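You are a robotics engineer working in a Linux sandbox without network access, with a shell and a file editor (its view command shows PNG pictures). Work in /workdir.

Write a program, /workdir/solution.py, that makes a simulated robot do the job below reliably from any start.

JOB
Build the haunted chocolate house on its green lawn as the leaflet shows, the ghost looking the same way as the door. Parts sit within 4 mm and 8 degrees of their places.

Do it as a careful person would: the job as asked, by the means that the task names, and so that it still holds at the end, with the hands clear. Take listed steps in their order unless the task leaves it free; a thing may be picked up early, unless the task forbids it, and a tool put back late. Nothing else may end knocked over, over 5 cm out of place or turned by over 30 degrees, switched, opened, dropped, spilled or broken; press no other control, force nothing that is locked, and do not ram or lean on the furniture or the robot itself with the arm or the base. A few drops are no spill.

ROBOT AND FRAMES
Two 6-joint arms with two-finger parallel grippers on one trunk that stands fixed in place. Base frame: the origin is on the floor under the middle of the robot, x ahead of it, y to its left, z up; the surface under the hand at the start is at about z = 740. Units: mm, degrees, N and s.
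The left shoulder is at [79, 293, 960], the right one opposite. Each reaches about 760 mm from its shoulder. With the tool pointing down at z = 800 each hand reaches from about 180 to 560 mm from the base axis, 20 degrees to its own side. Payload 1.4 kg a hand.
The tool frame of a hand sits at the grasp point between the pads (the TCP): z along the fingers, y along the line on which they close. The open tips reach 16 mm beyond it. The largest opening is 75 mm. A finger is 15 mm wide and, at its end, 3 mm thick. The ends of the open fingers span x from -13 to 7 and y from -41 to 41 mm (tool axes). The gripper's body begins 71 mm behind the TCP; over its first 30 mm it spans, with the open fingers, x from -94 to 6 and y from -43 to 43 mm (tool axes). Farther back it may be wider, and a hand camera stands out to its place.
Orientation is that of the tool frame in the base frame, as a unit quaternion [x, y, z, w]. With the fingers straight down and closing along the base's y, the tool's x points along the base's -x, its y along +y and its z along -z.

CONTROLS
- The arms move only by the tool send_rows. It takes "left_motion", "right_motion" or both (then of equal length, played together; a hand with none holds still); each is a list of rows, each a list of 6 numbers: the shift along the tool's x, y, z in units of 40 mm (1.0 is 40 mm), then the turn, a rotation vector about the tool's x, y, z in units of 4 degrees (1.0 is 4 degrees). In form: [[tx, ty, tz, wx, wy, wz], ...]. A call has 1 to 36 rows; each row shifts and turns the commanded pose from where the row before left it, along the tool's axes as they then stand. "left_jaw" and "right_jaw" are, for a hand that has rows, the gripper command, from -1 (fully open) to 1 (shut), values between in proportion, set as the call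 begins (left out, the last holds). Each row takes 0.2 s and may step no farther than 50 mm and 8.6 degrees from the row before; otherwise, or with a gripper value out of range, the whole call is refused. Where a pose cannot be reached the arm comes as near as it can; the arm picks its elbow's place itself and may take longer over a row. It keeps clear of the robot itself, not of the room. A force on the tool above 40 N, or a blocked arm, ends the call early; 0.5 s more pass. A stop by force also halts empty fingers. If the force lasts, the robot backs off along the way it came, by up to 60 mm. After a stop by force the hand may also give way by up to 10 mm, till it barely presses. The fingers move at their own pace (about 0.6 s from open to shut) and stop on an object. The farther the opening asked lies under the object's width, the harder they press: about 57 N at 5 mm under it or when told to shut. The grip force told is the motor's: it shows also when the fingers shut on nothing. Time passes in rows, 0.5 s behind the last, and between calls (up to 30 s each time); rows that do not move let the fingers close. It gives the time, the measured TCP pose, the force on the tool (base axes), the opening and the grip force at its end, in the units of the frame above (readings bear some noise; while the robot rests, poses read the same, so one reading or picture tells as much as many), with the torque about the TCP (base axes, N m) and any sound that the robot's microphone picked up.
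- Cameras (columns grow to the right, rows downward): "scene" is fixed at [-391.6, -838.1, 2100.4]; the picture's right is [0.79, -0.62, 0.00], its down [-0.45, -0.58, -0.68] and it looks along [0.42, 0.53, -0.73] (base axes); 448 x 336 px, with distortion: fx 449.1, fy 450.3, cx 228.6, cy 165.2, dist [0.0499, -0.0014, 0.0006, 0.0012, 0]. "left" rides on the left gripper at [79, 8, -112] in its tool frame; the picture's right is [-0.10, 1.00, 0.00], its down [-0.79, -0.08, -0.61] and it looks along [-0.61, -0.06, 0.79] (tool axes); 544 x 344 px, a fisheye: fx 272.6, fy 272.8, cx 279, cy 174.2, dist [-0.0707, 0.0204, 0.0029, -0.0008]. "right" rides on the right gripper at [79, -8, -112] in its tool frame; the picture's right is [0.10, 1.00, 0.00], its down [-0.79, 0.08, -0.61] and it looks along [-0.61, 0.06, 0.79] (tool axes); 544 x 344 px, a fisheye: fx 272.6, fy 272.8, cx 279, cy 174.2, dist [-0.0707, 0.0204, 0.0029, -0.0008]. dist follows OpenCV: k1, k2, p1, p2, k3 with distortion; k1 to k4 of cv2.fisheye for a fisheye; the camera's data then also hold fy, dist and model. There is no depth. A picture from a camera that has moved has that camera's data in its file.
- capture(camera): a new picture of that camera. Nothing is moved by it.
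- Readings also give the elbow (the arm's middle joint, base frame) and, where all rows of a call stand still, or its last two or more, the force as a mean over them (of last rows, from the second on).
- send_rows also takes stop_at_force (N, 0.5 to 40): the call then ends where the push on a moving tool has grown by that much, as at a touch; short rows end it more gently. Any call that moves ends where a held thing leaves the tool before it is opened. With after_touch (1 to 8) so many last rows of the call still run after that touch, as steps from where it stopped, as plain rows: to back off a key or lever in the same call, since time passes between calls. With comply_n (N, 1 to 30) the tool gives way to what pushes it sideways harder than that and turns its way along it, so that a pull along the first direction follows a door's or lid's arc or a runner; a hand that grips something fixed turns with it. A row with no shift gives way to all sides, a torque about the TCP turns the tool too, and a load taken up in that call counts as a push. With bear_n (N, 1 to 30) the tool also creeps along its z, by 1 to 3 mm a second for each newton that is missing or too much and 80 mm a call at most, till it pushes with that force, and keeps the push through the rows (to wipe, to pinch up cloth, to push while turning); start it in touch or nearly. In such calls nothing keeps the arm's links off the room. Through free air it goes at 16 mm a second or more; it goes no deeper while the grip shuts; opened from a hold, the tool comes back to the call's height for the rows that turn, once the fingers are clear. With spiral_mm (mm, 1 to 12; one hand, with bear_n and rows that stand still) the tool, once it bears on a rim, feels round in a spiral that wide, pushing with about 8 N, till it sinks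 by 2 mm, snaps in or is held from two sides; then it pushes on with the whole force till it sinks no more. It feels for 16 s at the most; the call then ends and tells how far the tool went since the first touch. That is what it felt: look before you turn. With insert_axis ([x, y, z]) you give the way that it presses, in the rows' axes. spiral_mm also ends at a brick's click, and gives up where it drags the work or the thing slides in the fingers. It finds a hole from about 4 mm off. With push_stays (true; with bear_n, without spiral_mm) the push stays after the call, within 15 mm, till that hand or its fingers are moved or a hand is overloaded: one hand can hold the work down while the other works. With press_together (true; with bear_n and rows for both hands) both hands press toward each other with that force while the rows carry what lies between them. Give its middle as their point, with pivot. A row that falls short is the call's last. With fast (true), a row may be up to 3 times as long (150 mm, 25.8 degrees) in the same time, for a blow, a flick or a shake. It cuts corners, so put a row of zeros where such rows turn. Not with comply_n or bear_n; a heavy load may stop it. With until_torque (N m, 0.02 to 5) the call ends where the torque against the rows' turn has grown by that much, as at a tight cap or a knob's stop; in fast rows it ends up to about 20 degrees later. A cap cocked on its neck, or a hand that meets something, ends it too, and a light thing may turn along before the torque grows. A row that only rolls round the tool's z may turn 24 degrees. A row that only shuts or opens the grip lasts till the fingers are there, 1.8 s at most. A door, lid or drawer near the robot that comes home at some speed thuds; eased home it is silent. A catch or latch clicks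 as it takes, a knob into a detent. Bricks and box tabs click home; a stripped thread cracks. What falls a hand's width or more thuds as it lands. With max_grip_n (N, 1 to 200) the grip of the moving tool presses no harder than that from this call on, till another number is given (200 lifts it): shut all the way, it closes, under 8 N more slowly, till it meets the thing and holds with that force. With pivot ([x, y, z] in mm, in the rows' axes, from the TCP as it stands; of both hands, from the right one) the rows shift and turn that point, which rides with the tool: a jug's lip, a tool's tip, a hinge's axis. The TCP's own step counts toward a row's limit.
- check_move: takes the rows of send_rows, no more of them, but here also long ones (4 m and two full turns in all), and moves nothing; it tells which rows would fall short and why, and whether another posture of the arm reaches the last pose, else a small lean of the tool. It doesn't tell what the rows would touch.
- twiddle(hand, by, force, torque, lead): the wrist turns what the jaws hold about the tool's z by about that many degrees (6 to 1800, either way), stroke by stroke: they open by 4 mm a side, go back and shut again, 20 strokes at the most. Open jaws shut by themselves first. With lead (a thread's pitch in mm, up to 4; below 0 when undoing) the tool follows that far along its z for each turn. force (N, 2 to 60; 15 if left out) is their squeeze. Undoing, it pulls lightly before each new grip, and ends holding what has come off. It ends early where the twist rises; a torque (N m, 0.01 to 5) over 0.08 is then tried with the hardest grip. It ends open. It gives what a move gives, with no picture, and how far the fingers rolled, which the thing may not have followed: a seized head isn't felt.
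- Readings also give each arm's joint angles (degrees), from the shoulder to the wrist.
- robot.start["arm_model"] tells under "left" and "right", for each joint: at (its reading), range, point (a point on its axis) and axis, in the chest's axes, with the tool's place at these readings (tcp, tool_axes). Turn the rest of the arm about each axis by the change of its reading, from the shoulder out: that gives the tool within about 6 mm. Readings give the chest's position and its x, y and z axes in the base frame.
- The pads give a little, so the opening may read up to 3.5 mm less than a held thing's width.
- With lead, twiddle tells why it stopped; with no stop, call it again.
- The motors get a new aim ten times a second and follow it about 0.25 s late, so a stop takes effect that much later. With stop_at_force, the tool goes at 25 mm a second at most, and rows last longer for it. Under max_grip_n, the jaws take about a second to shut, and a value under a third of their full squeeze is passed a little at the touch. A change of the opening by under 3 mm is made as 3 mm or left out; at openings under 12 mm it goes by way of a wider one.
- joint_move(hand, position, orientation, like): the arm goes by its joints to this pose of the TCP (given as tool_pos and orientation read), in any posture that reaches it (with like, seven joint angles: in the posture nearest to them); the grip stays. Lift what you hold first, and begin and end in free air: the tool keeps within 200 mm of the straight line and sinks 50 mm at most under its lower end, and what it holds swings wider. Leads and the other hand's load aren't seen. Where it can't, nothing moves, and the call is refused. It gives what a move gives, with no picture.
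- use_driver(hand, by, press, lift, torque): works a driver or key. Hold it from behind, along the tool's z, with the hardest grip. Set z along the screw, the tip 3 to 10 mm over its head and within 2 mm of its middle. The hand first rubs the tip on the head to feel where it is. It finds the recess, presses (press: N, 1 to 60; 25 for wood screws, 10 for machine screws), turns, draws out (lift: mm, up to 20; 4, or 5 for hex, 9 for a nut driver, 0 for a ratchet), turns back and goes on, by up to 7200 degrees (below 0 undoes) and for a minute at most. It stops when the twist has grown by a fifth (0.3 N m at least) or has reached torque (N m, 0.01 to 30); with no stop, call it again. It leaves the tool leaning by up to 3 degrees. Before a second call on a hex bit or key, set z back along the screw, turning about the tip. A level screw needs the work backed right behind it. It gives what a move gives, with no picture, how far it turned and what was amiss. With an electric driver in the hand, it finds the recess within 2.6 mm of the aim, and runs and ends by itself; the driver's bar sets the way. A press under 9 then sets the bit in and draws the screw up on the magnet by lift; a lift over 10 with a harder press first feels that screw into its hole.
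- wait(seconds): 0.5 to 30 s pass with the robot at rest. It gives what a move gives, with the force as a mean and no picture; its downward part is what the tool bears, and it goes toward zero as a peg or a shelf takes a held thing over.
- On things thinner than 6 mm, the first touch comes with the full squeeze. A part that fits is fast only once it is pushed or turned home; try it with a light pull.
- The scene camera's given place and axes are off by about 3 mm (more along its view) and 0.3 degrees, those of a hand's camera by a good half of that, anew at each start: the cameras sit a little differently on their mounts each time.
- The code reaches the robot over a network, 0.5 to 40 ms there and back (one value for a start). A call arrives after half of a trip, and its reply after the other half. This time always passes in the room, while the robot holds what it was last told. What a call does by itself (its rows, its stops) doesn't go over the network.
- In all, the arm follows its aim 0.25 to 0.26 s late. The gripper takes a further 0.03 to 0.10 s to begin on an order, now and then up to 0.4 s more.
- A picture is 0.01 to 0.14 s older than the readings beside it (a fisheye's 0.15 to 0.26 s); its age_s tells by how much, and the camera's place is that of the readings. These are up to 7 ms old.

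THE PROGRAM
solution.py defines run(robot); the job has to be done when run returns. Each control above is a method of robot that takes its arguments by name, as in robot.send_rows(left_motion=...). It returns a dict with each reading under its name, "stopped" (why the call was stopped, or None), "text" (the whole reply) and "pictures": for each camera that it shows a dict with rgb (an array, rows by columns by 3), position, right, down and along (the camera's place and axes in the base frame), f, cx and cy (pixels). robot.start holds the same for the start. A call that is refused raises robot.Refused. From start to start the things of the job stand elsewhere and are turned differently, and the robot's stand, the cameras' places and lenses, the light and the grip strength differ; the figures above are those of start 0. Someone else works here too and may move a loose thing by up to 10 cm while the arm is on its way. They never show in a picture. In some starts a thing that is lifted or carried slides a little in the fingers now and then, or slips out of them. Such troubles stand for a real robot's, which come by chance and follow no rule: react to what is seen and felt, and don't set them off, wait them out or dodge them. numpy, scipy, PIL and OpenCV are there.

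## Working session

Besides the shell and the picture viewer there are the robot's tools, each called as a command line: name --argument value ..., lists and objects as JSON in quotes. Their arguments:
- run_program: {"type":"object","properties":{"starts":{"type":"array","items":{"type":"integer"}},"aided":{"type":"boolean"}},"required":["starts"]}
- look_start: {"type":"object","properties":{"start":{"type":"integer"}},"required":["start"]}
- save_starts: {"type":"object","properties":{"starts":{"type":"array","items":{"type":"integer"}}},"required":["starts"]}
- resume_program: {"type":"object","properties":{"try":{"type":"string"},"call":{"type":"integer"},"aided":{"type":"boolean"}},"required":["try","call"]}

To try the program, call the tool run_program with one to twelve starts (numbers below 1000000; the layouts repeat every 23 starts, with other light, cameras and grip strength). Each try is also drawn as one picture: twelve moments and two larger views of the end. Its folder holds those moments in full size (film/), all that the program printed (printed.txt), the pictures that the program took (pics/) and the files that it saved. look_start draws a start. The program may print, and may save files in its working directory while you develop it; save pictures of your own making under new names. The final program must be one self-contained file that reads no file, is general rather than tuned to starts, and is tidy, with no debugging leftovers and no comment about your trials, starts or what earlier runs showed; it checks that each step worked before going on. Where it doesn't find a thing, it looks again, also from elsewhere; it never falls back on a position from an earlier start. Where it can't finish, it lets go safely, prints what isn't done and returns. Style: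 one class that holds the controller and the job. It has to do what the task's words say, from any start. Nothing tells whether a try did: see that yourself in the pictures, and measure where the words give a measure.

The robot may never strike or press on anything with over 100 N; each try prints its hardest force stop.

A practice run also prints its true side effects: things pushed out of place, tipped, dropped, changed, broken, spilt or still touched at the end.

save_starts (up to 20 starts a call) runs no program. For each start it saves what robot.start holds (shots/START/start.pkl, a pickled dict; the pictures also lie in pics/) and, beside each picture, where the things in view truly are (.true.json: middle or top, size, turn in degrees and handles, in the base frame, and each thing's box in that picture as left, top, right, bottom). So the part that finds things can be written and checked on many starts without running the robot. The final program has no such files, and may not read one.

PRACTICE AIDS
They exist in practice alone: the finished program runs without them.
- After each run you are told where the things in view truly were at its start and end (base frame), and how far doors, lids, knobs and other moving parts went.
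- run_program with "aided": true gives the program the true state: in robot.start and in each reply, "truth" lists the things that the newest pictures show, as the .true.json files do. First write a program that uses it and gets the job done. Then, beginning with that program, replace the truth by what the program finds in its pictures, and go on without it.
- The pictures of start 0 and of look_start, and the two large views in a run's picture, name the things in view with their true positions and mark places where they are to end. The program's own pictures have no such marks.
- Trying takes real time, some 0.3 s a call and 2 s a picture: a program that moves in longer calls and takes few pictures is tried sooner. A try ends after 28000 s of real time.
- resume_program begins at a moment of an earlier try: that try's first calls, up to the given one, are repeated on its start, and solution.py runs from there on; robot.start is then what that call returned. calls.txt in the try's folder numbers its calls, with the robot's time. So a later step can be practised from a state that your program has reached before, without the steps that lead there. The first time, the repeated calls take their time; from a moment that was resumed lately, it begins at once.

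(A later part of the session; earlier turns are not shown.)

run_program --starts '[72,73,74,75,76,77,78,79,80,81,82,83]' --aided true

```text
start 72: the program ran to its end; ended at 859 s after 609 calls; force stops 0; side effects: none; picture: runs/031_start72/film.png
truly, at the start (base frame, mm): chocolate lawn middle [436.0, 110.0, 748.0], turned -103.0 degrees; moon gable middle [566.0, 374.0, 807.0], turned -97.0 degrees; door gable middle [519.0, 380.0, 807.0], turned -97.0 degrees; purple roof middle [646.0, -33.0, 786.0], turned -87.0 degrees; side wall middle [471.0, 386.0, 780.0], turned -97.0 degrees; side wall middle [424.0, 393.0, 780.0], turned -97.0 degrees; round tower middle [351.0, -203.0, 799.0], turned -11.0 degrees; purple spire middle [638.0, 110.0, 772.0], turned 101.0 degrees; tombstone middle [380.0, 427.0, 770.0], turned -97.0 degrees; tombstone middle [372.0, 371.0, 770.0], turned -97.0 degrees; chocolate ghost middle [450.0, -334.0, 769.0], turned 75.0 degrees; chocolate pumpkin middle [543.0, -275.0, 763.0], turned -124.0 degrees; slotted block middle [471.0, 386.0, 749.0], turned -97.0 degrees
truly, at the end (base frame, mm): chocolate lawn middle [436.0, 110.0, 748.0], turned -103.0 degrees; door gable middle [423.0, 138.0, 805.0], turned -103.0 degrees; purple roof middle [465.0, 129.0, 852.0], turned -103.0 degrees; side wall middle [452.0, 79.0, 778.0], turned 167.0 degrees; round tower middle [448.0, 25.0, 805.0], turned -136.0 degrees; purple spire middle [449.0, 24.0, 887.0], turned 149.0 degrees; tombstone middle [390.0, 176.0, 768.0], turned -103.0 degrees; tombstone middle [400.0, 216.0, 768.0], turned -103.0 degrees; chocolate ghost middle [370.0, 36.0, 775.0], turned -102.0 degrees; chocolate pumpkin middle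 [375.0, 96.0, 769.0], turned -77.0 degrees; slotted block middle [471.0, 386.0, 749.0], turned -97.0 degrees
real 1695 s, cpu 128 s, sim 859 s, left 0

start 73: the program ran to its end; ended at 931 s after 678 calls; force stops 0; side effects: none; picture: runs/031_start73/film.png
truly, at the start (base frame, mm): chocolate lawn middle [413.0, 122.0, 748.0], turned 87.0 degrees; moon gable middle [502.0, 416.0, 807.0], turned -78.0 degrees; door gable middle [455.0, 406.0, 807.0], turned -78.0 degrees; purple roof middle [446.0, -252.0, 786.0], turned -98.0 degrees; side wall middle [408.0, 395.0, 780.0], turned -78.0 degrees; side wall middle [361.0, 385.0, 780.0], turned -78.0 degrees; round tower middle [374.0, -127.0, 799.0], turned 63.0 degrees; purple spire middle [259.0, 11.0, 772.0], turned 29.0 degrees; tombstone middle [308.0, 402.0, 770.0], turned -78.0 degrees; tombstone middle [320.0, 347.0, 770.0], turned -78.0 degrees; chocolate ghost middle [211.0, 226.0, 769.0], turned -9.0 degrees; chocolate pumpkin middle [287.0, -85.0, 763.0], turned 117.0 degrees; slotted block middle [408.0, 395.0, 749.0], turned -78.0 degrees
truly, at the end (base frame, mm): chocolate lawn middle [379.0, 121.0, 748.0], turned 145.0 degrees; moon gable middle [364.0, 54.0, 805.0], turned 145.0 degrees; door gable middle [411.0, 122.0, 805.0], turned 146.0 degrees; purple roof middle [388.0, 89.0, 852.0], turned -35.0 degrees; side wall middle [345.0, 117.0, 778.0], turned 55.0 degrees; round tower middle [295.0, 140.0, 805.0], turned 103.0 degrees; purple spire middle [295.0, 140.0, 887.0], turned 9.0 degrees; tombstone middle [458.0, 138.0, 768.0], turned -35.0 degrees; tombstone middle [492.0, 115.0, 768.0], turned -35.0 degrees; chocolate ghost middle [335.0, 210.0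, 775.0], turned 147.0 degrees; chocolate pumpkin middle [388.0, 182.0, 769.0], turned 142.0 degrees; slotted block middle [408.0, 395.0, 749.0], turned -78.0 degrees
real 1852 s, cpu 171 s, sim 931 s, left 0

start 74: the program ran to its end; ended at 1175 s after 714 calls; force stops 0; side effects: none; picture: runs/031_start74/film.png
truly, at the start (base frame, mm): chocolate lawn middle [551.0, 160.0, 748.0], turned 1.0 degrees; moon gable middle [668.0, 366.0, 807.0], turned -123.0 degrees; door gable middle [628.0, 392.0, 807.0], turned -123.0 degrees; purple roof middle [581.0, -30.0, 786.0], turned -5.0 degrees; side wall middle [587.0, 418.0, 780.0], turned -123.0 degrees; side wall middle [547.0, 444.0, 780.0], turned -123.0 degrees; round tower middle [361.0, -51.0, 799.0], turned -122.0 degrees; purple spire middle [358.0, -157.0, 772.0], turned -109.0 degrees; tombstone middle [522.0, 494.0, 770.0], turned -123.0 degrees; tombstone middle [492.0, 447.0, 770.0], turned -123.0 degrees; chocolate ghost middle [511.0, -162.0, 769.0], turned 69.0 degrees; chocolate pumpkin middle [409.0, 333.0, 763.0], turned -140.0 degrees; slotted block middle [587.0, 418.0, 749.0], turned -123.0 degrees
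truly, at the end (base frame, mm): chocolate lawn middle [431.0, 158.0, 748.0], turned 1.0 degrees; moon gable middle [405.0, 220.0, 805.0], turned -179.0 degrees; purple roof middle [406.0, 178.0, 852.0], turned 1.0 degrees; round tower middle [510.0, 191.0, 805.0], turned -90.0 degrees; purple spire middle [510.0, 191.0, 887.0], turned -80.0 degrees; tombstone middle [700.0, 629.0, 744.0], turned -36.0 degrees; tombstone middle [494.0, 446.0, 770.0], turned -123.0 degrees; chocolate ghost middle [511.0, -162.0, 769.0], turned 69.0 degrees; chocolate pumpkin middle [409.0, 333.0, 763.0], turned -140.0 degrees
real 1953 s, cpu 256 s, sim 1175 s, left 4

start 75: the program ran to its end; ended at 769 s after 528 calls; force stops 0; side effects: none; picture: runs/031_start75/film.png
truly, at the start (base frame, mm): chocolate lawn middle [504.0, 167.0, 748.0], turned -112.0 degrees; moon gable middle [544.0, 418.0, 807.0], turned -116.0 degrees; door gable middle [501.0, 439.0, 807.0], turned -116.0 degrees; purple roof middle [612.0, -106.0, 786.0], turned -10.0 degrees; side wall middle [458.0, 460.0, 780.0], turned -116.0 degrees; side wall middle [415.0, 481.0, 780.0], turned -116.0 degrees; round tower middle [383.0, -208.0, 799.0], turned -131.0 degrees; purple spire middle [297.0, -2.0, 772.0], turned -16.0 degrees; tombstone middle [384.0, 527.0, 770.0], turned -116.0 degrees; tombstone middle [359.0, 476.0, 770.0], turned -116.0 degrees; chocolate ghost middle [412.0, -41.0, 769.0], turned -87.0 degrees; chocolate pumpkin middle [299.0, -107.0, 763.0], turned 160.0 degrees; slotted block middle [458.0, 460.0, 749.0], turned -116.0 degrees
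truly, at the end (base frame, mm): chocolate lawn middle [428.0, 136.0, 748.0], turned 172.0 degrees; moon gable middle [444.0, 71.0, 805.0], turned 172.0 degrees; door gable middle [455.0, 152.0, 805.0], turned 172.0 degrees; purple roof middle [450.0, 113.0, 852.0], turned -8.0 degrees; side wall middle [399.0, 118.0, 778.0], turned 82.0 degrees; round tower middle [345.0, 116.0, 805.0], turned -123.0 degrees; purple spire middle [346.0, 115.0, 887.0], turned -54.0 degrees; tombstone middle [489.0, 188.0, 768.0], turned 172.0 degrees; tombstone middle [531.0, 182.0, 768.0], turned -8.0 degrees; chocolate ghost middle [347.0, 195.0, 775.0], turned 171.0 degrees; chocolate pumpkin middle [408.0, 195.0, 769.0], turned -148.0 degrees; slotted block middle [458.0, 459.0, 749.0], turned -116.0 degrees
real 1453 s, cpu 111 s, sim 768 s, left 0

start 76: the program ran to its end; ended at 1496 s after 1223 calls; force stops 0; side effects: none; picture: runs/031_start76/film.png
truly, at the start (base frame, mm): chocolate lawn middle [524.0, 207.0, 748.0], turned 176.0 degrees; moon gable middle [569.0, 411.0, 807.0], turned -95.0 degrees; door gable middle [521.0, 415.0, 807.0], turned -95.0 degrees; purple roof middle [619.0, -49.0, 786.0], turned -109.0 degrees; side wall middle [473.0, 420.0, 780.0], turned -95.0 degrees; side wall middle [425.0, 424.0, 780.0], turned -95.0 degrees; round tower middle [480.0, -112.0, 799.0], turned -126.0 degrees; purple spire middle [566.0, -317.0, 772.0], turned -154.0 degrees; tombstone middle [380.0, 457.0, 770.0], turned -95.0 degrees; tombstone middle [375.0, 401.0, 770.0], turned -95.0 degrees; chocolate ghost middle [432.0, 12.0, 769.0], turned -113.0 degrees; chocolate pumpkin middle [423.0, -295.0, 763.0], turned 93.0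 degrees; slotted block middle [473.0, 420.0, 749.0], turned -95.0 degrees
truly, at the end (base frame, mm): chocolate lawn middle [448.0, 170.0, 748.0], turned 177.0 degrees; moon gable middle [470.0, 106.0, 805.0], turned 177.0 degrees; door gable middle [474.0, 187.0, 805.0], turned 177.0 degrees; purple roof middle [472.0, 147.0, 852.0], turned -3.0 degrees; side wall middle [421.0, 150.0, 778.0], turned 87.0 degrees; round tower middle [367.0, 143.0, 805.0], turned -99.0 degrees; purple spire middle [368.0, 144.0, 887.0], turned -81.0 degrees; tombstone middle [505.0, 227.0, 768.0], turned -4.0 degrees; tombstone middle [548.0, 225.0, 768.0], turned 176.0 degrees; chocolate ghost middle [363.0, 223.0, 775.0], turned 175.0 degrees; chocolate pumpkin middle [423.0, 227.0, 769.0], turned -1.0 degrees; slotted block middle [473.0, 420.0, 749.0], turned -95.0 degrees
real 3372 s, cpu 212 s, sim 1496 s, left 0

start 77: the program ran to its end; ended at 924 s after 665 calls; force stops 0; side effects: none; picture: runs/031_start77/film.png
truly, at the start (base frame, mm): chocolate lawn middle [497.0, 182.0, 748.0], turned -26.0 degrees; moon gable middle [572.0, 495.0, 807.0], turned -74.0 degrees; door gable middle [526.0, 482.0, 807.0], turned -74.0 degrees; purple roof middle [489.0, -72.0, 786.0], turned 81.0 degrees; side wall middle [479.0, 469.0, 780.0], turned -74.0 degrees; side wall middle [433.0, 456.0, 780.0], turned -74.0 degrees; round tower middle [624.0, -35.0, 799.0], turned -171.0 degrees; purple spire middle [351.0, -70.0, 772.0], turned 177.0 degrees; tombstone middle [379.0, 470.0, 770.0], turned -74.0 degrees; tombstone middle [394.0, 416.0, 770.0], turned -74.0 degrees; chocolate ghost middle [346.0, -230.0, 769.0], turned 119.0 degrees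; chocolate pumpkin middle [506.0, -198.0, 763.0], turned 51.0 degrees; slotted block middle [479.0, 469.0, 749.0], turned -74.0 degrees
truly, at the end (base frame, mm): chocolate lawn middle [497.0, 182.0, 748.0], turned -26.0 degrees; moon gable middle [503.0, 249.0, 805.0], turned -26.0 degrees; door gable middle [466.0, 176.0, 805.0], turned -26.0 degrees; purple roof middle [485.0, 213.0, 852.0], turned 154.0 degrees; side wall middle [439.0, 235.0, 778.0], turned -115.0 degrees; round tower middle [583.0, 176.0, 805.0], turned -110.0 degrees; purple spire middle [584.0, 176.0, 887.0], turned -149.0 degrees; tombstone middle [423.0, 152.0, 768.0], turned 154.0 degrees; tombstone middle [385.0, 170.0, 768.0], turned 154.0 degrees; chocolate ghost middle [556.0, 100.0, 775.0], turned -27.0 degrees; chocolate pumpkin middle [499.0, 120.0, 769.0], turned 86.0 degrees; slotted block middle [463.0, 471.0, 749.0], turned -75.0 degrees
real 1780 s, cpu 140 s, sim 924 s, left 0

start 78: the program ran to its end; ended at 856 s after 618 calls; force stops 0; side effects: none; picture: runs/031_start78/film.png
truly, at the start (base frame, mm): chocolate lawn middle [418.0, 98.0, 748.0], turned -93.0 degrees; moon gable middle [536.0, 359.0, 807.0], turned -83.0 degrees; door gable middle [488.0, 354.0, 807.0], turned -83.0 degrees; purple roof middle [472.0, -254.0, 786.0], turned 14.0 degrees; side wall middle [440.0, 348.0, 780.0], turned -83.0 degrees; side wall middle [392.0, 343.0, 780.0], turned -83.0 degrees; round tower middle [342.0, -177.0, 799.0], turned -23.0 degrees; purple spire middle [453.0, -91.0, 772.0], turned 166.0 degrees; tombstone middle [342.0, 365.0, 770.0], turned -83.0 degrees; tombstone middle [348.0, 309.0, 770.0], turned -83.0 degrees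; chocolate ghost middle [267.0, -49.0, 769.0], turned 135.0 degrees; chocolate pumpkin middle [535.0, -89.0, 763.0], turned 116.0 degrees; slotted block middle [440.0, 348.0, 749.0], turned -83.0 degrees; leaflet middle [726.0, 104.0, 873.0], turned -95.0 degrees
truly, at the end (base frame, mm): chocolate lawn middle [418.0, 98.0, 748.0], turned -93.0 degrees; moon gable middle [483.0, 119.0, 805.0], turned 87.0 degrees; door gable middle [401.0, 123.0, 805.0], turned -93.0 degrees; purple roof middle [443.0, 121.0, 852.0], turned 87.0 degrees; side wall middle [439.0, 71.0, 778.0], turned 176.0 degrees; side wall middle [444.0, 172.0, 778.0], turned -3.0 degrees; round tower middle [446.0, 17.0, 805.0], turned -11.0 degrees; purple spire middle [447.0, 17.0, 887.0], turned 178.0 degrees; tombstone middle [361.0, 155.0, 768.0], turned -93.0 degrees; tombstone middle [365.0, 197.0, 768.0], turned -93.0 degrees; chocolate ghost middle [366.0, 12.0, 775.0], turned -94.0 degrees; chocolate pumpkin middle [361.0, 74.0, 769.0], turned -7.0 degrees; slotted block middle [440.0, 348.0, 749.0], turned -84.0 degrees
real 1732 s, cpu 139 s, sim 856 s, left 0

start 79: the program ran to its end; ended at 829 s after 567 calls; force stops 0; side effects: none; picture: runs/031_start79/film.png
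truly, at the start (base frame, mm): chocolate lawn middle [404.0, 48.0, 748.0], turned -163.0 degrees; moon gable middle [432.0, 382.0, 807.0], turned -64.0 degrees; door gable middle [389.0, 361.0, 807.0], turned -64.0 degrees; purple roof middle [525.0, -323.0, 786.0], turned 49.0 degrees; side wall middle [346.0, 340.0, 780.0], turned -64.0 degrees; side wall middle [303.0, 319.0, 780.0], turned -64.0 degrees; round tower middle [302.0, -203.0, 799.0], turned 64.0 degrees; purple spire middle [252.0, -362.0, 772.0], turned -151.0 degrees; tombstone middle [247.0, 323.0, 770.0], turned -64.0 degrees; tombstone middle [272.0, 273.0, 770.0], turned -64.0 degrees; chocolate ghost middle [398.0, -160.0, 769.0], turned 141.0 degrees; chocolate pumpkin middle [342.0, -373.0, 763.0], turned 132.0 degrees; slotted block middle [346.0, 340.0, 749.0], turned -64.0 degrees
truly, at the end (base frame, mm): chocolate lawn middle [372.0, 14.0, 748.0], turned 160.0 degrees; moon gable middle [373.0, -54.0, 805.0], turned -20.0 degrees; door gable middle [402.0, 23.0, 805.0], turned 160.0 degrees; purple roof middle [387.0, -15.0, 852.0], turned 160.0 degrees; side wall middle [339.0, 3.0, 778.0], turned -110.0 degrees; round tower middle [286.0, 12.0, 805.0], turned 88.0 degrees; purple spire middle [287.0, 12.0, 887.0], turned 68.0 degrees; tombstone middle [443.0, 51.0, 768.0], turned -21.0 degrees; tombstone middle [482.0, 36.0, 768.0], turned -20.0 degrees; chocolate ghost middle [306.0, 89.0, 775.0], turned 154.0 degrees; chocolate pumpkin middle [366.0, 76.0, 769.0], turned -99.0 degrees; slotted block middle [346.0, 340.0, 749.0], turned -64.0 degrees
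real 1569 s, cpu 128 s, sim 829 s, left 0

start 80: the program ran to its end; ended at 1102 s after 866 calls; force stops 0; side effects: none; picture: runs/031_start80/film.png
truly, at the start (base frame, mm): chocolate lawn middle [541.0, 132.0, 748.0], turned 103.0 degrees; moon gable middle [659.0, 383.0, 807.0], turned -105.0 degrees; door gable middle [612.0, 396.0, 807.0], turned -105.0 degrees; purple roof middle [607.0, -231.0, 786.0], turned -100.0 degrees; side wall middle [566.0, 409.0, 780.0], turned -105.0 degrees; side wall middle [520.0, 422.0, 780.0], turned -105.0 degrees; round tower middle [500.0, -408.0, 799.0], turned 11.0 degrees; purple spire middle [472.0, -150.0, 772.0], turned 139.0 degrees; tombstone middle [481.0, 461.0, 770.0], turned -105.0 degrees; tombstone middle [466.0, 407.0, 770.0], turned -105.0 degrees; chocolate ghost middle [407.0, -258.0, 769.0], turned -157.0 degrees; chocolate pumpkin middle [398.0, -74.0, 763.0], turned -116.0 degrees; slotted block middle [566.0, 409.0, 749.0], turned -105.0 degrees
truly, at the end (base frame, mm): chocolate lawn middle [502.0, 127.0, 748.0], turned -88.0 degrees; moon gable middle [572.0, 153.0, 805.0], turned -88.0 degrees; door gable middle [482.0, 152.0, 805.0], turned -89.0 degrees; purple roof middle [523.0, 152.0, 852.0], turned -89.0 degrees; side wall middle [525.0, 102.0, 778.0], turned -178.0 degrees; side wall middle [522.0, 203.0, 778.0], turned -178.0 degrees; round tower middle [536.0, 48.0, 805.0], turned 57.0 degrees; purple spire middle [536.0, 49.0, 887.0], turned -174.0 degrees; tombstone middle [441.0, 179.0, 768.0], turned -88.0 degrees; tombstone middle [440.0, 221.0, 768.0], turned -88.0 degrees; chocolate ghost middle [457.0, 38.0, 775.0], turned -90.0 degrees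; chocolate pumpkin middle [447.0, 97.0, 769.0], turned 50.0 degrees
real 2352 s, cpu 169 s, sim 1102 s, left 0

start 81: the program ran to its end; ended at 734 s after 503 calls; force stops 0; side effects: none; picture: runs/031_start81/film.png
truly, at the start (base frame, mm): chocolate lawn middle [432.0, 210.0, 748.0], turned 96.0 degrees; moon gable middle [543.0, 484.0, 807.0], turned -107.0 degrees; door gable middle [497.0, 498.0, 807.0], turned -107.0 degrees; purple roof middle [561.0, -23.0, 786.0], turned 178.0 degrees; side wall middle [451.0, 513.0, 780.0], turned -107.0 degrees; side wall middle [406.0, 527.0, 780.0], turned -107.0 degrees; round tower middle [548.0, -180.0, 799.0], turned 138.0 degrees; purple spire middle [383.0, -167.0, 772.0], turned 11.0 degrees; tombstone middle [368.0, 568.0, 770.0], turned -107.0 degrees; tombstone middle [351.0, 514.0, 770.0], turned -107.0 degrees; chocolate ghost middle [351.0, 6.0, 769.0], turned 77.0 degrees; chocolate pumpkin middle [408.0, -80.0, 763.0], turned 128.0 degrees; slotted block middle [451.0, 513.0, 749.0], turned -107.0 degrees
truly, at the end (base frame, mm): chocolate lawn middle [359.0, 167.0, 748.0], turned 172.0 degrees; moon gable middle [376.0, 101.0, 805.0], turned 172.0 degrees; door gable middle [386.0, 182.0, 805.0], turned 172.0 degrees; purple roof middle [381.0, 144.0, 852.0], turned 172.0 degrees; side wall middle [330.0, 148.0, 778.0], turned 83.0 degrees; round tower middle [276.0, 146.0, 805.0], turned -170.0 degrees; purple spire middle [277.0, 146.0, 887.0], turned -11.0 degrees; tombstone middle [420.0, 219.0, 768.0], turned -8.0 degrees; tombstone middle [461.0, 213.0, 768.0], turned -8.0 degrees; chocolate ghost middle [278.0, 226.0, 775.0], turned 172.0 degrees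; chocolate pumpkin middle [339.0, 226.0, 769.0], turned 0.0 degrees; slotted block middle [451.0, 513.0, 749.0], turned -107.0 degrees
real 1439 s, cpu 111 s, sim 734 s, left 0

start 82: the program ran to its end; ended at 953 s after 726 calls; force stops 0; side effects: none; picture: runs/031_start82/film.png
truly, at the start (base frame, mm): chocolate lawn middle [563.0, 252.0, 748.0], turned -177.0 degrees; moon gable middle [639.0, 454.0, 807.0], turned -104.0 degrees; door gable middle [593.0, 466.0, 807.0], turned -104.0 degrees; purple roof middle [621.0, -31.0, 786.0], turned 103.0 degrees; side wall middle [546.0, 477.0, 780.0], turned -104.0 degrees; side wall middle [499.0, 488.0, 780.0], turned -104.0 degrees; round tower middle [555.0, -276.0, 799.0], turned 146.0 degrees; purple spire middle [410.0, -57.0, 772.0], turned -160.0 degrees; tombstone middle [459.0, 527.0, 770.0], turned -104.0 degrees; tombstone middle [446.0, 472.0, 770.0], turned -104.0 degrees; chocolate ghost middle [458.0, -184.0, 769.0], turned -177.0 degrees; chocolate pumpkin middle [391.0, 46.0, 763.0], turned -87.0 degrees; slotted block middle [546.0, 477.0, 749.0], turned -104.0 degrees
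truly, at the end (base frame, mm): chocolate lawn middle [483.0, 215.0, 748.0], turned -177.0 degrees; moon gable middle [512.0, 153.0, 805.0], turned -177.0 degrees; door gable middle [508.0, 236.0, 805.0], turned -177.0 degrees; purple roof middle [510.0, 195.0, 852.0], turned 3.0 degrees; side wall middle [459.0, 192.0, 778.0], turned 93.0 degrees; round tower middle [406.0, 179.0, 805.0], turned -167.0 degrees; purple spire middle [407.0, 178.0, 887.0], turned -128.0 degrees; tombstone middle [535.0, 277.0, 768.0], turned -177.0 degrees; tombstone middle [577.0, 279.0, 768.0], turned 3.0 degrees; chocolate ghost middle [394.0, 258.0, 775.0], turned -175.0 degrees; chocolate pumpkin middle [453.0, 268.0, 769.0], turned 126.0 degrees
real 1873 s, cpu 135 s, sim 953 s, left 0

start 83: the program ran to its end; ended at 855 s after 618 calls; force stops 0; side effects: none; picture: runs/031_start83/film.png
truly, at the start (base frame, mm): chocolate lawn middle [497.0, 115.0, 748.0], turned 99.0 degrees; moon gable middle [583.0, 395.0, 807.0], turned -87.0 degrees; door gable middle [535.0, 393.0, 807.0], turned -87.0 degrees; purple roof middle [518.0, -165.0, 786.0], turned -89.0 degrees; side wall middle [487.0, 390.0, 780.0], turned -87.0 degrees; side wall middle [439.0, 387.0, 780.0], turned -87.0 degrees; round tower middle [513.0, -376.0, 799.0], turned 130.0 degrees; purple spire middle [373.0, -95.0, 772.0], turned 169.0 degrees; tombstone middle [390.0, 412.0, 770.0], turned -87.0 degrees; tombstone middle [393.0, 356.0, 770.0], turned -87.0 degrees; chocolate ghost middle [339.0, -2.0, 769.0], turned 170.0 degrees; chocolate pumpkin middle [400.0, -180.0, 763.0], turned -100.0 degrees; slotted block middle [487.0, 390.0, 749.0], turned -87.0 degrees
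truly, at the end (base frame, mm): chocolate lawn middle [458.0, 153.0, 748.0], turned 175.0 degrees; moon gable middle [477.0, 88.0, 805.0], turned 175.0 degrees; door gable middle [484.0, 170.0, 805.0], turned 175.0 degrees; purple roof middle [481.0, 129.0, 852.0], turned -5.0 degrees; side wall middle [430.0, 134.0, 778.0], turned -94.0 degrees; round tower middle [376.0, 129.0, 805.0], turned -160.0 degrees; purple spire middle [376.0, 129.0, 887.0], turned 179.0 degrees; tombstone middle [517.0, 208.0, 768.0], turned -5.0 degrees; tombstone middle [559.0, 205.0, 768.0], turned -4.0 degrees; chocolate ghost middle [375.0, 208.0, 775.0], turned 176.0 degrees; chocolate pumpkin middle [434.0, 211.0, 769.0], turned 121.0 degrees; slotted block middle [489.0, 393.0, 749.0], turned -85.0 degrees
real 1623 s, cpu 117 s, sim 855 s, left 0
```

```bash
cd /workdir; ls runs/031_start79 | grep -v "^ov\|^ck" ; cat runs/031_start79/printed.txt | head; W=110 ./ev.sh 031_start{72,73,74,75,76,77,78,79,80,81,82,83} 2>&1 | head -90
```

```text
calls.pkl
calls.txt
film
film.png
log.txt
pics
printed.txt
solution.py
real 1569 s, cpu 128 s, sim 829 s, left 0
== 031_start72
287 STOP right [-0, 0, 0] [26, 22, 0, 91, 46, 87, -1] stopped in row 5 (right hand): the held thing left the t
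== 031_start73
26 DRAG lawn [412 130 87] -> [372 130 147] 7; 558 FIND ghost True 0 None; 
== 031_start74
26 DRAG lawn [549 160 0] -> [429 160 0] 7; 169 DRAG block [588 419 -123] -> [428 459 -73] 9; 266 DRAG block [4
== 031_start75
26 DRAG lawn [500 167 -112] -> [420 127 167] 9; 
== 031_start76
26 DRAG lawn [523 202 176. ] -> [443 162 176. ] 5; 511 STOP left [1, -0, -0] [8, 65, 0, 43, 61, 90, 6] None; 6
== 031_start77
122 DRAG block [479 476 -74] -> [379 476 -34] 6; 214 DRAG block [382 473 -36. ] -> [462 473 -76. ] 5; the roof
== 031_start78

== 031_start79
26 DRAG lawn [404 54 -163] -> [364 14 156] 5; 
== 031_start80
26 DRAG lawn [539 127 102] -> [459 127 -97] 17; 44 DRAG lawn [520 127 -130] -> [440 127 -90] 6; 128 DRAG block
== 031_start81
26 DRAG lawn [429 210. 95] -> [349 170. 175] 9; 266 NO WATCHER; 307 NO WATCHER; 
== 031_start82
26 DRAG lawn [561 255 -176] -> [481 215 -176] 5; 147 DRAG block [544 481 -103] -> [484 481 -133] 4; 264 DRAG b
== 031_start83
26 DRAG lawn [497 110 99] -> [457 150 179] 9; 110 DRAG block [488 386 -86] -> [448 386 -116] 4; 202 DRAG block
```

```bash
cd /workdir && W=900 ./ev.sh 031_start{72,73,74,76,77,80} 2>&1 | head -90; grep -h "final\|CHECK" runs/031_start80/log.txt | tail -12; grep -h "final ghost" runs/031_start79/log.txt
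```

```text
== 031_start72
287 STOP right [-0, 0, 0] [26, 22, 0, 91, 46, 87, -1] stopped in row 5 (right hand): the held thing left the t; the tower slipped out; 287 FIND tower True 0 [420 -112]; 305 RESCUE tower 5 0s; 
== 031_start73
26 DRAG lawn [412 130 87] -> [372 130 147] 7; 558 FIND ghost True 0 None; 
== 031_start74
26 DRAG lawn [549 160 0] -> [429 160 0] 7; 169 DRAG block [588 419 -123] -> [428 459 -73] 9; 266 DRAG block [431 457 -74] -> [511 417 -124] 6; 283 DRAG block [511 419 -123] -> [591 419 -123] 5; 403 STOP left [-0, 2, -0] [28, 26, 0, 82, 32, 87, -3] stopped in row 9 (left hand): the held thing left the to; the spire slipped out; 403 FIND spire True 0 [495. 50]; 469 STOP left [0, 0, -0] [-28, 23, 0, 78, 49, 70, 103] stopped in row 6 (left hand): the held thing left the t; the tombstone slipped out; 469 FIND tombstone True 0 [540. 458]; 4x the tombstone is not to be seen; 530 FIND tombstone False 0 [540. 458]; 591 FIND tombstone False 0 [540. 458]; 652 FIND tombstone False 0 [540. 458]; Not done: tombstone, tombstone, pumpkin, ghost; 
== 031_start76
26 DRAG lawn [523 202 176. ] -> [443 162 176. ] 5; 511 STOP left [1, -0, -0] [8, 65, 0, 43, 61, 90, 6] None; 6x a pose is out of reach; 551 STOP left [-1, 0, 0] [8, 70, 0, 33, 69, 90, 5] None; 619 STOP left [-0, -0, -0] [8, 69, 0, 36, 66, 90, 5] None; the tombstone did not go in; 832 STOP left [2, -0, 2] [8, 67, 0, 41, 62, 90, 5] None; 880 STOP left [0, 0, 1] [8, 70, 0, 35, 66, 90, 5] None; 961 STOP left [-0, -0, -0] [8, 65, 0, 44, 60, 90, 5] None; 
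== 031_start77
122 DRAG block [479 476 -74] -> [379 476 -34] 6; 214 DRAG block [382 473 -36. ] -> [462 473 -76. ] 5; the roof is not where it was; 237 FIND roof True 1 None; 
== 031_start80
26 DRAG lawn [539 127 102] -> [459 127 -97] 17; 44 DRAG lawn [520 127 -130] -> [440 127 -90] 6; 128 DRAG block [563 407. -105] -> [463 427. -25] 9; the door gable did not go in; 352 STOP left [1, -0, -1] [24, 32, 0, 81, 55, 86, -64] None; 2x the arm is held back; 424 STOP left [-0, -0, -0] [19, 39, 0, 70, 60, 81, -68] None; 425 DRAG block [468 426 -28] -> [548 406 -108] 9; 448 DRAG block [526 406 -98. ] -> [566 406 -108. ] 3; 
[849 1069.0] CHECK
[865 1097.2]   final side wall [-0.4 -0.2 -1.5  0.7 -0.1  0.2] True
[865 1097.2]   final side wall [-0.4  0.1 -0.1 -0.2  0.1  0.5] True
[865 1097.2]   final moon gable [ 0.2 -0.2 -0.2 -0.3 -0.   0.4] True
[865 1097.2]   final door gable [-0.5  0.2  0.2  0.8  0.2 -0.2] True
[865 1097.2]   final roof [-0.2  0.9 -0.1 -0.1  0.1 -0.5] True
[865 1097.2]   final tower [ 0.1  0.3  0.3 -0.2 -0.3 -0. ] True
[865 1097.2]   final spire [ 0.5  0.6 -0.8  0.9  0.2 -0.3] True
[865 1097.2]   final tombstone [ 0.2 -0.4  0.8 -0.3  0.5  0.2] True
[865 1097.2]   final tombstone [ 0.2  0.3  0.6  0.2  0.4 -0.1] True
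[865 1097.2]   final pumpkin [-0.1  0.2  1.4  0.4  0.1 -0.7] True
[865 1097.2]   final ghost [ 0.1  0.1  1.1  0.3  0.2 -1.1] True
[566 824.1]   final ghost [-0.1 -0.3  1.2  0.1 -0.  -4.9] True
```

```bash
cd /workdir && export OMP_NUM_THREADS=1 OPENBLAS_NUM_THREADS=1; cat tw.py; python tw.py 031_start80 230 866 moon | awk 'NR%4==1' | head -70
```

```text
# truth of a held thing relative to the lawn: tw.py RUN n0 n1 NAME
import pickle,sys,numpy as np
run,a,b,name=sys.argv[1],int(sys.argv[2]),int(sys.argv[3]),sys.argv[4]
log=pickle.load(open(f'runs/{run}/calls.pkl','rb'));lawn=None;last=None
for c in log:
    if c[1]!='capture': continue
    T=c[3].get('truth') or []
    lawn=next((t for t in T if 'lawn' in t['name']),lawn)
    if a<=c[0]<=b:
        y=np.radians(lawn['yaw']);R=np.array([[np.cos(y),np.sin(y)],[-np.sin(y),np.cos(y)]])
        o=[(np.round(R@(np.array(t['centre'][:2])-lawn['centre'][:2]),1).tolist(),t['foot_top_z'][0]-740,round((t['yaw']-lawn['yaw']+180)%360-180),t['tilt']) for t in T if name in t['name'] and np.hypot(*(np.array(t['centre'][:2])-lawn['centre'][:2]))<170]
        if o!=last and c[0]%2==int(sys.argv[5]) if len(sys.argv)>5 else o!=last: print(c[0],*o)
        last=o
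230 ([-24.8, 68.4], 6.0, 0, 6)
275 ([-24.0, 71.5], 6.0, 0, 8)
312 ([-25.5, 71.2], 6.0, 0, 9)
333 ([-24.0, 71.0], 6.0, 0, 8)
367 ([-24.0, 70.0], 6.0, 0, 8)
412 ([-24.8, 71.4], 6.0, 0, 8)
429 ([-23.5, 71.9], 6.0, 0, 8)
765 ([-23.5, 70.9], 6.0, 0, 9)
```

View /workdir/runs/031_start80/film.png

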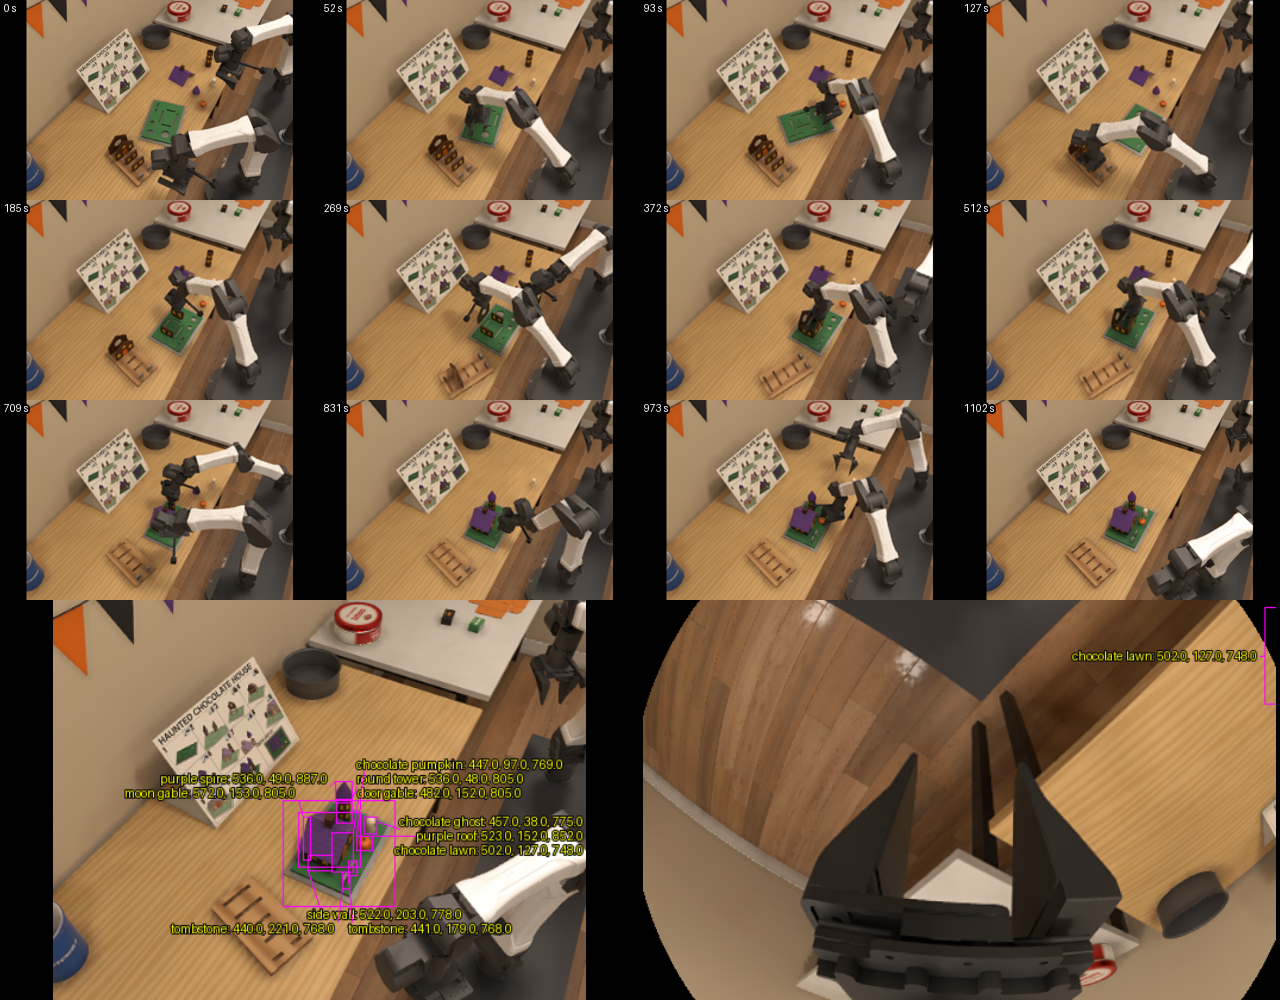

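```bash
cd /workdir && export OMP_NUM_THREADS=1 OPENBLAS_NUM_THREADS=1; awk -F'[][ ]+' '$2>=176 && $2<=262' runs/031_start80/log.txt | cut -c1-150 | grep -v "play r\|play l [0-9][0-9]" | head -90;  python tw.py 031_start80 180 240 moon | head -20
```

```text
[176 283.2]   look l lawn:90/176 side:91/116 side:91/66 moon:82/39 roof:100/49 pump:80/25 2.5s
[176 283.2]     in hand [ 0.  -0.1 -1.8 -0.1  0.5  0.2] to seat [-0.4  0.  -0.5 -0.2 -0.3  0.2]
[177 284.7]   play l 1 gap 7.4 lag [ 0.2 -0.3  0.3] [0.1 0.1 0.1] F [-1.1, 0.4, -0.5] 
[178 285.7]   play l 1 gap 32.5 lag [ 0.1 -0.5  0.3] [-0.1 -0.3  0.1] F [0.1, 0.0, -0.1] 
[179 287.6]   play l 7 gap 32.5 lag [-0.2 -0.1 -0.5] [-0.  -0.3  0.1] F [-1.8, 0.9, -1.3] 
[181 288.6]   look r lawn:88/189 tomb:100/14 tomb:100/14 side:97/38 side:93/29 door:70/69 moon:93/55 roof:100/25 3.5s
[181 288.6]   inspected moon:96/55
[181 288.6] PLACED moon gable [-0.1 -0.2 -0.9 -0.8 -0.3  0. ] True
[181 288.6]    truth moon gable [-24.4  62.4  65. ] 0.0 [746.0, 864.0]
[181 288.6] TAKE door gable left lean -16 [ 0.  0. 88.] w 8 gap 32.0    cost 6.7
[185 298.5]   look l lawn:94/142 tomb:85/27 tomb:92/25 side:96/28 side:85/39 door:96/45 moon:100/38 roof:98/47 towe:100/15 spir:100/18 ghos:100/13 pum
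[186 300.3]   play l 4 gap 32.5 lag [-0.1 -0.2  0.8] [-0.2 -0.1  0.2] F [0.1, -0.2, 0.8] 
[188 301.3]   look l lawn:96/164 tomb:86/28 tomb:83/24 side:90/30 side:82/39 door:94/48 moon:97/36 roof:95/44 towe:93/15 spir:94/18 ghos:86/14 pump:83
[189 303.9]   play l 8 gap 32.5 lag [ 0.4 -0.4  0.8] [-0.  -0.3  0.2] F [0.1, -0.7, -0.4] 
[191 304.9]   look l lawn:94/159 tomb:82/34 tomb:82/17 side:100/37 side:79/39 door:92/78 moon:98/40 roof:95/37 towe:100/13 spir:86/14 ghos:86/14 pump:
[192 307.0]   play l 1 gap 7.4 lag [-0.1  0.3 -0.4] [0.1 0.2 0. ] F [-0.9, -0.1, 1.0] 
[193 309.2]   play l 8 gap 7.4 lag [-0.4 -0.2 -2.2] [ 0.4  0.4 -0. ] F [-0.3, -0.1, -1.4] 
[195 317.4]   watch from 439 side 0.86 up 0.39 9.8s
[197 318.4]   look r lawn:99/205 tomb:100/11 tomb:90/10 side:80/5 side:86/7 door:82/122 moon:100/4 roof:89/57 spir:100/23 ghos:78/18 pump:81/27 4.8s
[197 318.4]     in hand [ 0.7  0.1 -1.1 -0.2  0.   0.9]
[198 318.4]   look l lawn:98/127 side:100/18 side:84/57 door:97/71 moon:84/82 roof:96/52 spir:91/11 2.7s
[198 318.4]     in hand [-0.4 -0.7 -2.4  0.7 -0.7  1. ]
[198 318.4] INSERT door gable
[199 321.2]   play l 7 gap 7.4 lag [-0.5  1.2 -0.3] [ 0.2  0.  -0.2] F [-1.0, -0.6, -1.4] 
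[201 322.2]   look r lawn:93/193 tomb:100/11 tomb:90/10 side:100/1 side:33/3 door:72/89 moon:69/13 roof:86/57 spir:96/23 ghos:72/18 pump:81/27 4.6s
[201 322.2]     in hand [ 0.  -0.8 -0.7  0.8 -1.1  1.2] to seat [ 3.6 -1.4 12.6 -0.3 -3.9 -0.2]
[202 322.2]   look l lawn:93/190 side:75/44 side:52/54 door:61/130 moon:82/106 roof:94/33 3.2s
[202 322.2]     in hand [ 0.6 -1.   0.7  1.1 -2.   1.3] to seat [ 4.6 -1.8 12.9 -0.5 -4.8 -0.5]
[203 324.3]   play l 3 gap 7.4 lag [-1.2 -1.3 -1. ] [ 0.7 -0.2  0.2] F [-1.4, -0.9, -1.3] 
[205 325.3]   look r lawn:98/191 tomb:100/11 tomb:100/10 side:100/1 side:0/2 door:77/98 moon:75/12 roof:88/57 spir:100/23 ghos:67/18 pump:81/27 4.4s
[205 325.3]     in hand [ 0.9 -1.   1.1  1.1 -1.9  1.4] to seat [ 1.9 -1.7 14.8 -0.7 -3.7 -0.5]
[206 325.3]   look l lawn:93/193 side:88/56 side:48/54 door:65/129 moon:85/106 roof:97/29 3.3s
[206 325.3]     in hand [ 0.8 -1.1  0.9  1.2 -2.3  1.5] to seat [ 2.7 -1.8 15.2 -0.7 -4.1 -0.4]
[207 327.2]   play l 2 gap 7.4 lag [-1.6  0.4 -0.7] [ 0.4  0.1 -0. ] F [0.7, -0.2, -0.8] 
[209 328.3]   look r lawn:99/191 tomb:91/11 tomb:90/10 side:100/1 side:33/3 door:73/97 moon:77/13 roof:84/57 spir:100/23 ghos:72/18 pump:81/27 3.2s
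[209 328.3]     in hand [ 1.  -1.2  1.4  1.3 -2.2  1.6] to seat [ 1.8 -2.3 15.2 -0.5 -3.4 -0.2]
[210 328.3]   look l lawn:91/204 side:82/55 side:50/54 door:64/129 moon:83/108 roof:100/29 2.8s
[210 328.3]     in hand [ 0.8 -1.2  1.   1.3 -2.4  1.7] to seat [ 2.4 -2.4 15.5 -0.5 -3.6 -0.3]
[211 330.1]   play l 2 gap 7.4 lag [-1.8  0.8  0.2] [ 0.1  0.  -0. ] F [0.6, -0.1, -1.1] 
[213 331.1]   look r lawn:98/194 tomb:91/11 tomb:90/10 side:100/1 side:33/3 door:74/97 moon:77/13 roof:86/57 spir:100/23 ghos:61/18 pump:81/27 3.5s
[213 331.1]     in hand [ 0.9 -1.3  1.4  1.3 -2.2  1.8] to seat [ 1.5 -2.  16.3 -0.1 -3.3 -0.1]
[214 331.1]   look l lawn:89/202 side:87/52 side:41/51 door:64/130 moon:84/103 roof:97/29 3.1s
[214 331.1]     in hand [ 0.8 -1.3  0.8  1.3 -2.4  1.8] to seat [ 2.5 -2.3 16.8  0.  -3.6 -0.2]
[215 332.9]   play l 2 gap 7.4 lag [-1.5 -0.2  1.4] [0.2 0.  0.1] F [-1.8, 0.4, -0.9] 
[217 334.0]   look r lawn:98/195 tomb:100/11 tomb:100/10 side:100/1 side:0/2 door:72/92 moon:91/11 roof:89/57 spir:100/23 ghos:67/18 pump:81/27 5.0s
[217 334.0]     in hand [ 0.9 -1.3  0.9  1.3 -2.3  1.9] to seat [ 2.2 -1.7 17.8 -0.2 -3.5 -0.2]
[218 334.0]   look l lawn:95/191 side:84/43 side:25/53 door:64/129 moon:69/106 roof:93/28 3.6s
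[218 334.0]     in hand [ 0.9 -1.3  0.7  1.4 -2.2  1.9] to seat [ 2.7 -1.9 18.2 -0.1 -3.4 -0.2]
[221 339.1]   look r lawn:99/183 tomb:100/11 tomb:100/10 side:0/2 door:71/97 moon:67/15 roof:88/57 spir:100/23 ghos:72/18 pump:81/27 4.5s
[221 339.1]     in hand [ 0.8 -1.3  0.6  1.4 -2.5  1.9] to seat [ 2.  -2.7 11.5 -0.5 -3.7  0.3]
[222 339.1]   look l lawn:88/204 side:83/63 side:44/50 door:60/128 moon:79/111 roof:100/26 2.5s
[222 339.1]     in hand [ 0.8 -1.4  0.7  1.4 -2.3  2. ] to seat [ 2.3 -2.9 11.8 -0.6 -3.6  0.1]
[223 340.8]   play l 1 gap 7.4 lag [0.1 0.5 0.8] [-0.1 -0.2 -0.3] F [-0.7, -1.2, -0.2] 
[224 342.3]   play l 5 gap 7.4 lag [ 1.   0.1 -0.8] [-0.4 -0.1  0.1] F [-1.3, -0.4, -2.3] 
[226 343.3]   look r lawn:97/199 tomb:100/11 tomb:100/10 side:100/1 side:0/4 door:73/96 moon:90/10 roof:84/57 spir:100/23 ghos:78/18 pump:81/27 3.9s
[226 343.3]     in hand [ 1.  -1.4  1.7  1.4 -2.   2. ] to seat [ 1.  -1.7 18.7 -0.3 -3.5  0.4]
[227 343.3]   look l lawn:95/193 side:85/53 side:17/52 door:67/123 moon:34/105 roof:100/27 2.9s
[227 343.3]     in hand [ 0.8 -1.5  1.   1.4 -2.3  2.1] to seat [ 1.7 -1.6 19.1 -0.3 -3.6  0.3]
[228 345.3]   play l 2 gap 7.4 lag [-2.1  0.5  1.6] [ 0.6  0.1 -0.5] F [-2.2, 0.7, -1.4] 
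[230 346.3]   look r lawn:98/197 tomb:100/11 tomb:100/10 side:100/1 side:0/2 door:70/97 moon:100/10 roof:86/57 spir:100/23 ghos:72/18 pump:81/27 4.1s
[230 346.3]     in hand [ 0.9 -1.5  1.1  1.5 -2.1  2.1] to seat [ 0.9 -1.4 18.  -0.8 -3.4  0.3]
[231 346.3]   look l lawn:91/196 side:85/54 side:17/52 door:62/129 moon:27/105 roof:96/26 3.3s
[231 346.3]     in hand [ 0.8 -1.5  0.8  1.4 -2.3  2.2] to seat [ 1.7 -1.8 18.6 -0.8 -3.5  0.2]
[232 348.4]   play l 3 gap 7.4 lag [-3.1  1.1 -1.1] [ 0.6  0.2 -0.3] F [-0.3, 0.2, -1.4] 
[234 349.4]   look r lawn:98/191 tomb:100/11 tomb:90/10 side:100/1 side:33/3 door:74/97 moon:46/13 roof:86/57 spir:100/23 ghos:94/17 pump:81/27 3.4s
[234 349.4]     in hand [ 0.8 -1.6  1.2  1.5 -2.2  2.2] to seat [ 1.3 -2.6 14.9 -0.7 -3.4  0.1]
[235 349.4]   look l lawn:89/208 side:76/58 side:33/52 door:70/129 moon:25/109 roof:100/25 2.4s
[235 349.4]     in hand [ 0.7 -1.7  0.9  1.6 -2.4  2.3] to seat [ 1.7 -3.  15.2 -0.8 -3.6  0.1]
[236 351.2]   play l 2 gap 7.4 lag [-2.7  0.7 -0.7] [ 0.8  0.  -0.3] F [-1.8, 0.7, -0.4] 
[238 352.2]   look r lawn:98/191 tomb:100/11 tomb:100/10 side:100/1 side:0/3 door:74/96 moon:69/13 roof:91/57 spir:100/23 ghos:76/17 pump:81/27 4.6s
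[238 352.2]     in hand [ 0.8 -1.7  1.5  1.6 -2.4  2.3] to seat [ 1.6 -2.  15.2 -0.6 -3.6  0. ]
[239 352.2]   look l lawn:90/203 side:84/57 side:26/53 door:75/128 moon:19/109 roof:100/26 2.9s
[239 352.2]     in hand [ 0.7 -1.7  0.9  1.6 -2.5  2.4] to seat [ 2.4 -2.7 15.8 -0.8 -3.7 -0.1]
[240 354.1]   play l 2 gap 7.4 lag [-2.6  0.3 -0.1] [ 0.7  0.  -0.1] F [-0.4, -0.5, -0.9] 
[242 355.1]   look r lawn:98/191 tomb:100/11 tomb:90/10 side:100/1 side:0/2 door:76/98 moon:67/12 roof:88/57 spir:100/23 ghos:76/17 pump:81/27 5.1s
[242 355.1]     in hand [ 1.  -1.8  1.6  1.6 -2.2  2.4] to seat [ 1.6 -2.2 15.5 -0.7 -3.3 -0.1]
[243 355.1]   look l lawn:90/204 side:87/55 side:32/50 door:71/129 moon:20/110 roof:100/26 3.8s
[243 355.1]     in hand [ 0.7 -1.8  1.1  1.6 -2.2  2.5] to seat [ 2.2 -2.5 16.  -0.8 -3.3 -0.2]
[244 357.0]   play l 2 gap 7.4 lag [-3.   0.4 -0.3] [ 0.5  0.2 -0.3] F [-2.5, -0.8, 0.1] 
[246 358.0]   look r lawn:98/190 tomb:100/11 tomb:100/10 side:100/1 side:33/3 door:75/97 moon:62/13 roof:88/57 spir:100/23 ghos:82/17 pump:81/27 3.6s
[246 358.0]     in hand [ 0.8 -1.8  1.6  1.6 -2.2  2.5] to seat [ 1.8 -2.2 15.7 -0.5 -3.4  0.1]
[247 358.0]   look l lawn:90/202 side:89/54 side:20/51 door:76/129 moon:13/111 roof:100/26 2.3s
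[247 358.0]     in hand [ 0.6 -1.9  1.1  1.6 -2.1  2.5] to seat [ 2.2 -2.5 16.2 -0.5 -3.3  0. ]
[250 363.0]   look r lawn:98/181 tomb:100/11 tomb:90/10 side:50/2 door:73/96 moon:67/15 roof:89/57 spir:100/23 ghos:76/17 pump:81/27 3.8s
[250 363.0]     in hand [ 0.4 -1.9  0.6  1.6 -2.   2.6] to seat [ 1.7 -3.2 11.7 -1.  -3.5  0.3]
[251 363.0]   look l lawn:91/204 side:86/63 side:45/49 door:67/127 moon:25/110 roof:100/24 3.8s
[251 363.0]     in hand [ 0.6 -1.9  0.8  1.6 -2.2  2.6] to seat [ 2.4 -3.1 12.  -0.9 -3.7  0.1]
[252 364.8]   play l 2 gap 7.4 lag [-0.1 -0.3  0.7] [-0.1 -0.2  0.2] F [-3.8, -0.2, 0.5] 
[253 366.4]   play l 5 gap 7.4 lag [ 1.7 -0.4  0. ] [-0.5 -0.1  0.1] F [-1.2, -0.2, -1.0] 
[255 367.4]   look r lawn:99/202 tomb:91/11 tomb:100/10 side:100/1 side:0/3 door:64/98 moon:30/10 roof:86/57 spir:100/23 ghos:76/17 pump:81/27 3.2s
181 ([-24.4, 62.4], 6.0, 0, 0)
213 ([-24.5, 63.4], 6.0, 0, 1)
217 ([-24.6, 64.4], 6.0, 0, 2)
221 ([-24.4, 62.4], 6.0, 0, 0)
226 ([-24.8, 67.4], 6.0, 0, 5)
230 ([-24.8, 68.4], 6.0, 0, 6)
238 ([-24.9, 69.4], 6.0, 0, 6)
```

```bash
cd /workdir && export OMP_NUM_THREADS=1 OPENBLAS_NUM_THREADS=1; python tw.py 031_start80 195 260 door | head -14; python tw.py 031_start80 195 260 side | head -14; python - <<'EOF'
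import cv2,numpy as np
ims=[cv2.imread(f'/workdir/runs/031_start80/ov{n}.jpg') for n in (197,198,205,206)]
ims=[cv2.resize(i,None,fx=0.75,fy=0.75,interpolation=cv2.INTER_AREA) for i in ims]
cv2.imwrite('/tmp/m.png',np.vstack([np.hstack(ims[:2]),np.hstack(ims[2:])]))
EOF
```

```text
197 ([-21.9, -44.6], 64.0, 0, 0)
201 ([-25.7, -18.8], 15.0, 1, 4)
205 ([-26.7, -18.9], 18.0, 1, 4)
209 ([-26.7, -19.9], 19.0, 2, 3)
213 ([-26.7, -19.9], 20.0, 2, 3)
217 ([-25.7, -18.8], 22.0, 2, 3)
221 ([-26.7, -19.9], 15.0, 2, 3)
226 ([-27.7, -19.0], 22.0, 2, 3)
230 ([-27.8, -18.0], 22.0, 2, 3)
231 ([-26.8, -17.9], 22.0, 2, 3)
234 ([-27.7, -19.0], 18.0, 2, 3)
238 ([-26.7, -18.9], 19.0, 2, 3)
246 ([-26.7, -18.9], 19.0, 3, 3)
250 ([-26.7, -18.9], 15.0, 3, 3)
197 ([26.6, 20.9], 6.0, -91, 0) ([-75.7, 21.8], 6.0, -90, 0)
201 ([26.5, 21.9], 6.0, -91, 0) ([-75.7, 21.8], 6.0, -90, 0)
205 ([26.5, 22.9], 6.0, -90, 1) ([-75.7, 21.8], 6.0, -90, 0)
209 ([26.5, 21.9], 6.0, -91, 0) ([-75.7, 21.8], 6.0, -90, 0)
213 ([26.5, 22.9], 6.0, -91, 1) ([-75.7, 21.8], 6.0, -90, 0)
217 ([26.5, 22.9], 6.0, -90, 2) ([-75.7, 21.8], 6.0, -90, 0)
221 ([26.5, 21.9], 6.0, -90, 0) ([-75.7, 21.8], 6.0, -90, 0)
222 ([26.5, 22.9], 6.0, -90, 0) ([-75.7, 21.8], 6.0, -90, 0)
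226 ([26.3, 24.9], 6.0, -90, 6) ([-75.7, 21.8], 6.0, -90, 0)
230 ([26.3, 24.9], 6.0, -90, 5) ([-75.7, 21.8], 6.0, -90, 0)
234 ([26.5, 22.9], 6.0, -90, 2) ([-75.7, 21.8], 6.0, -90, 0)
238 ([26.4, 23.9], 6.0, -90, 3) ([-75.7, 21.8], 6.0, -90, 0)
250 ([26.5, 22.9], 6.0, -90, 1) ([-75.7, 21.8], 6.0, -90, 0)
255 ([27.3, 26.0], 6.0, -89, 8) ([-75.7, 21.8], 6.0, -90, 0)
```

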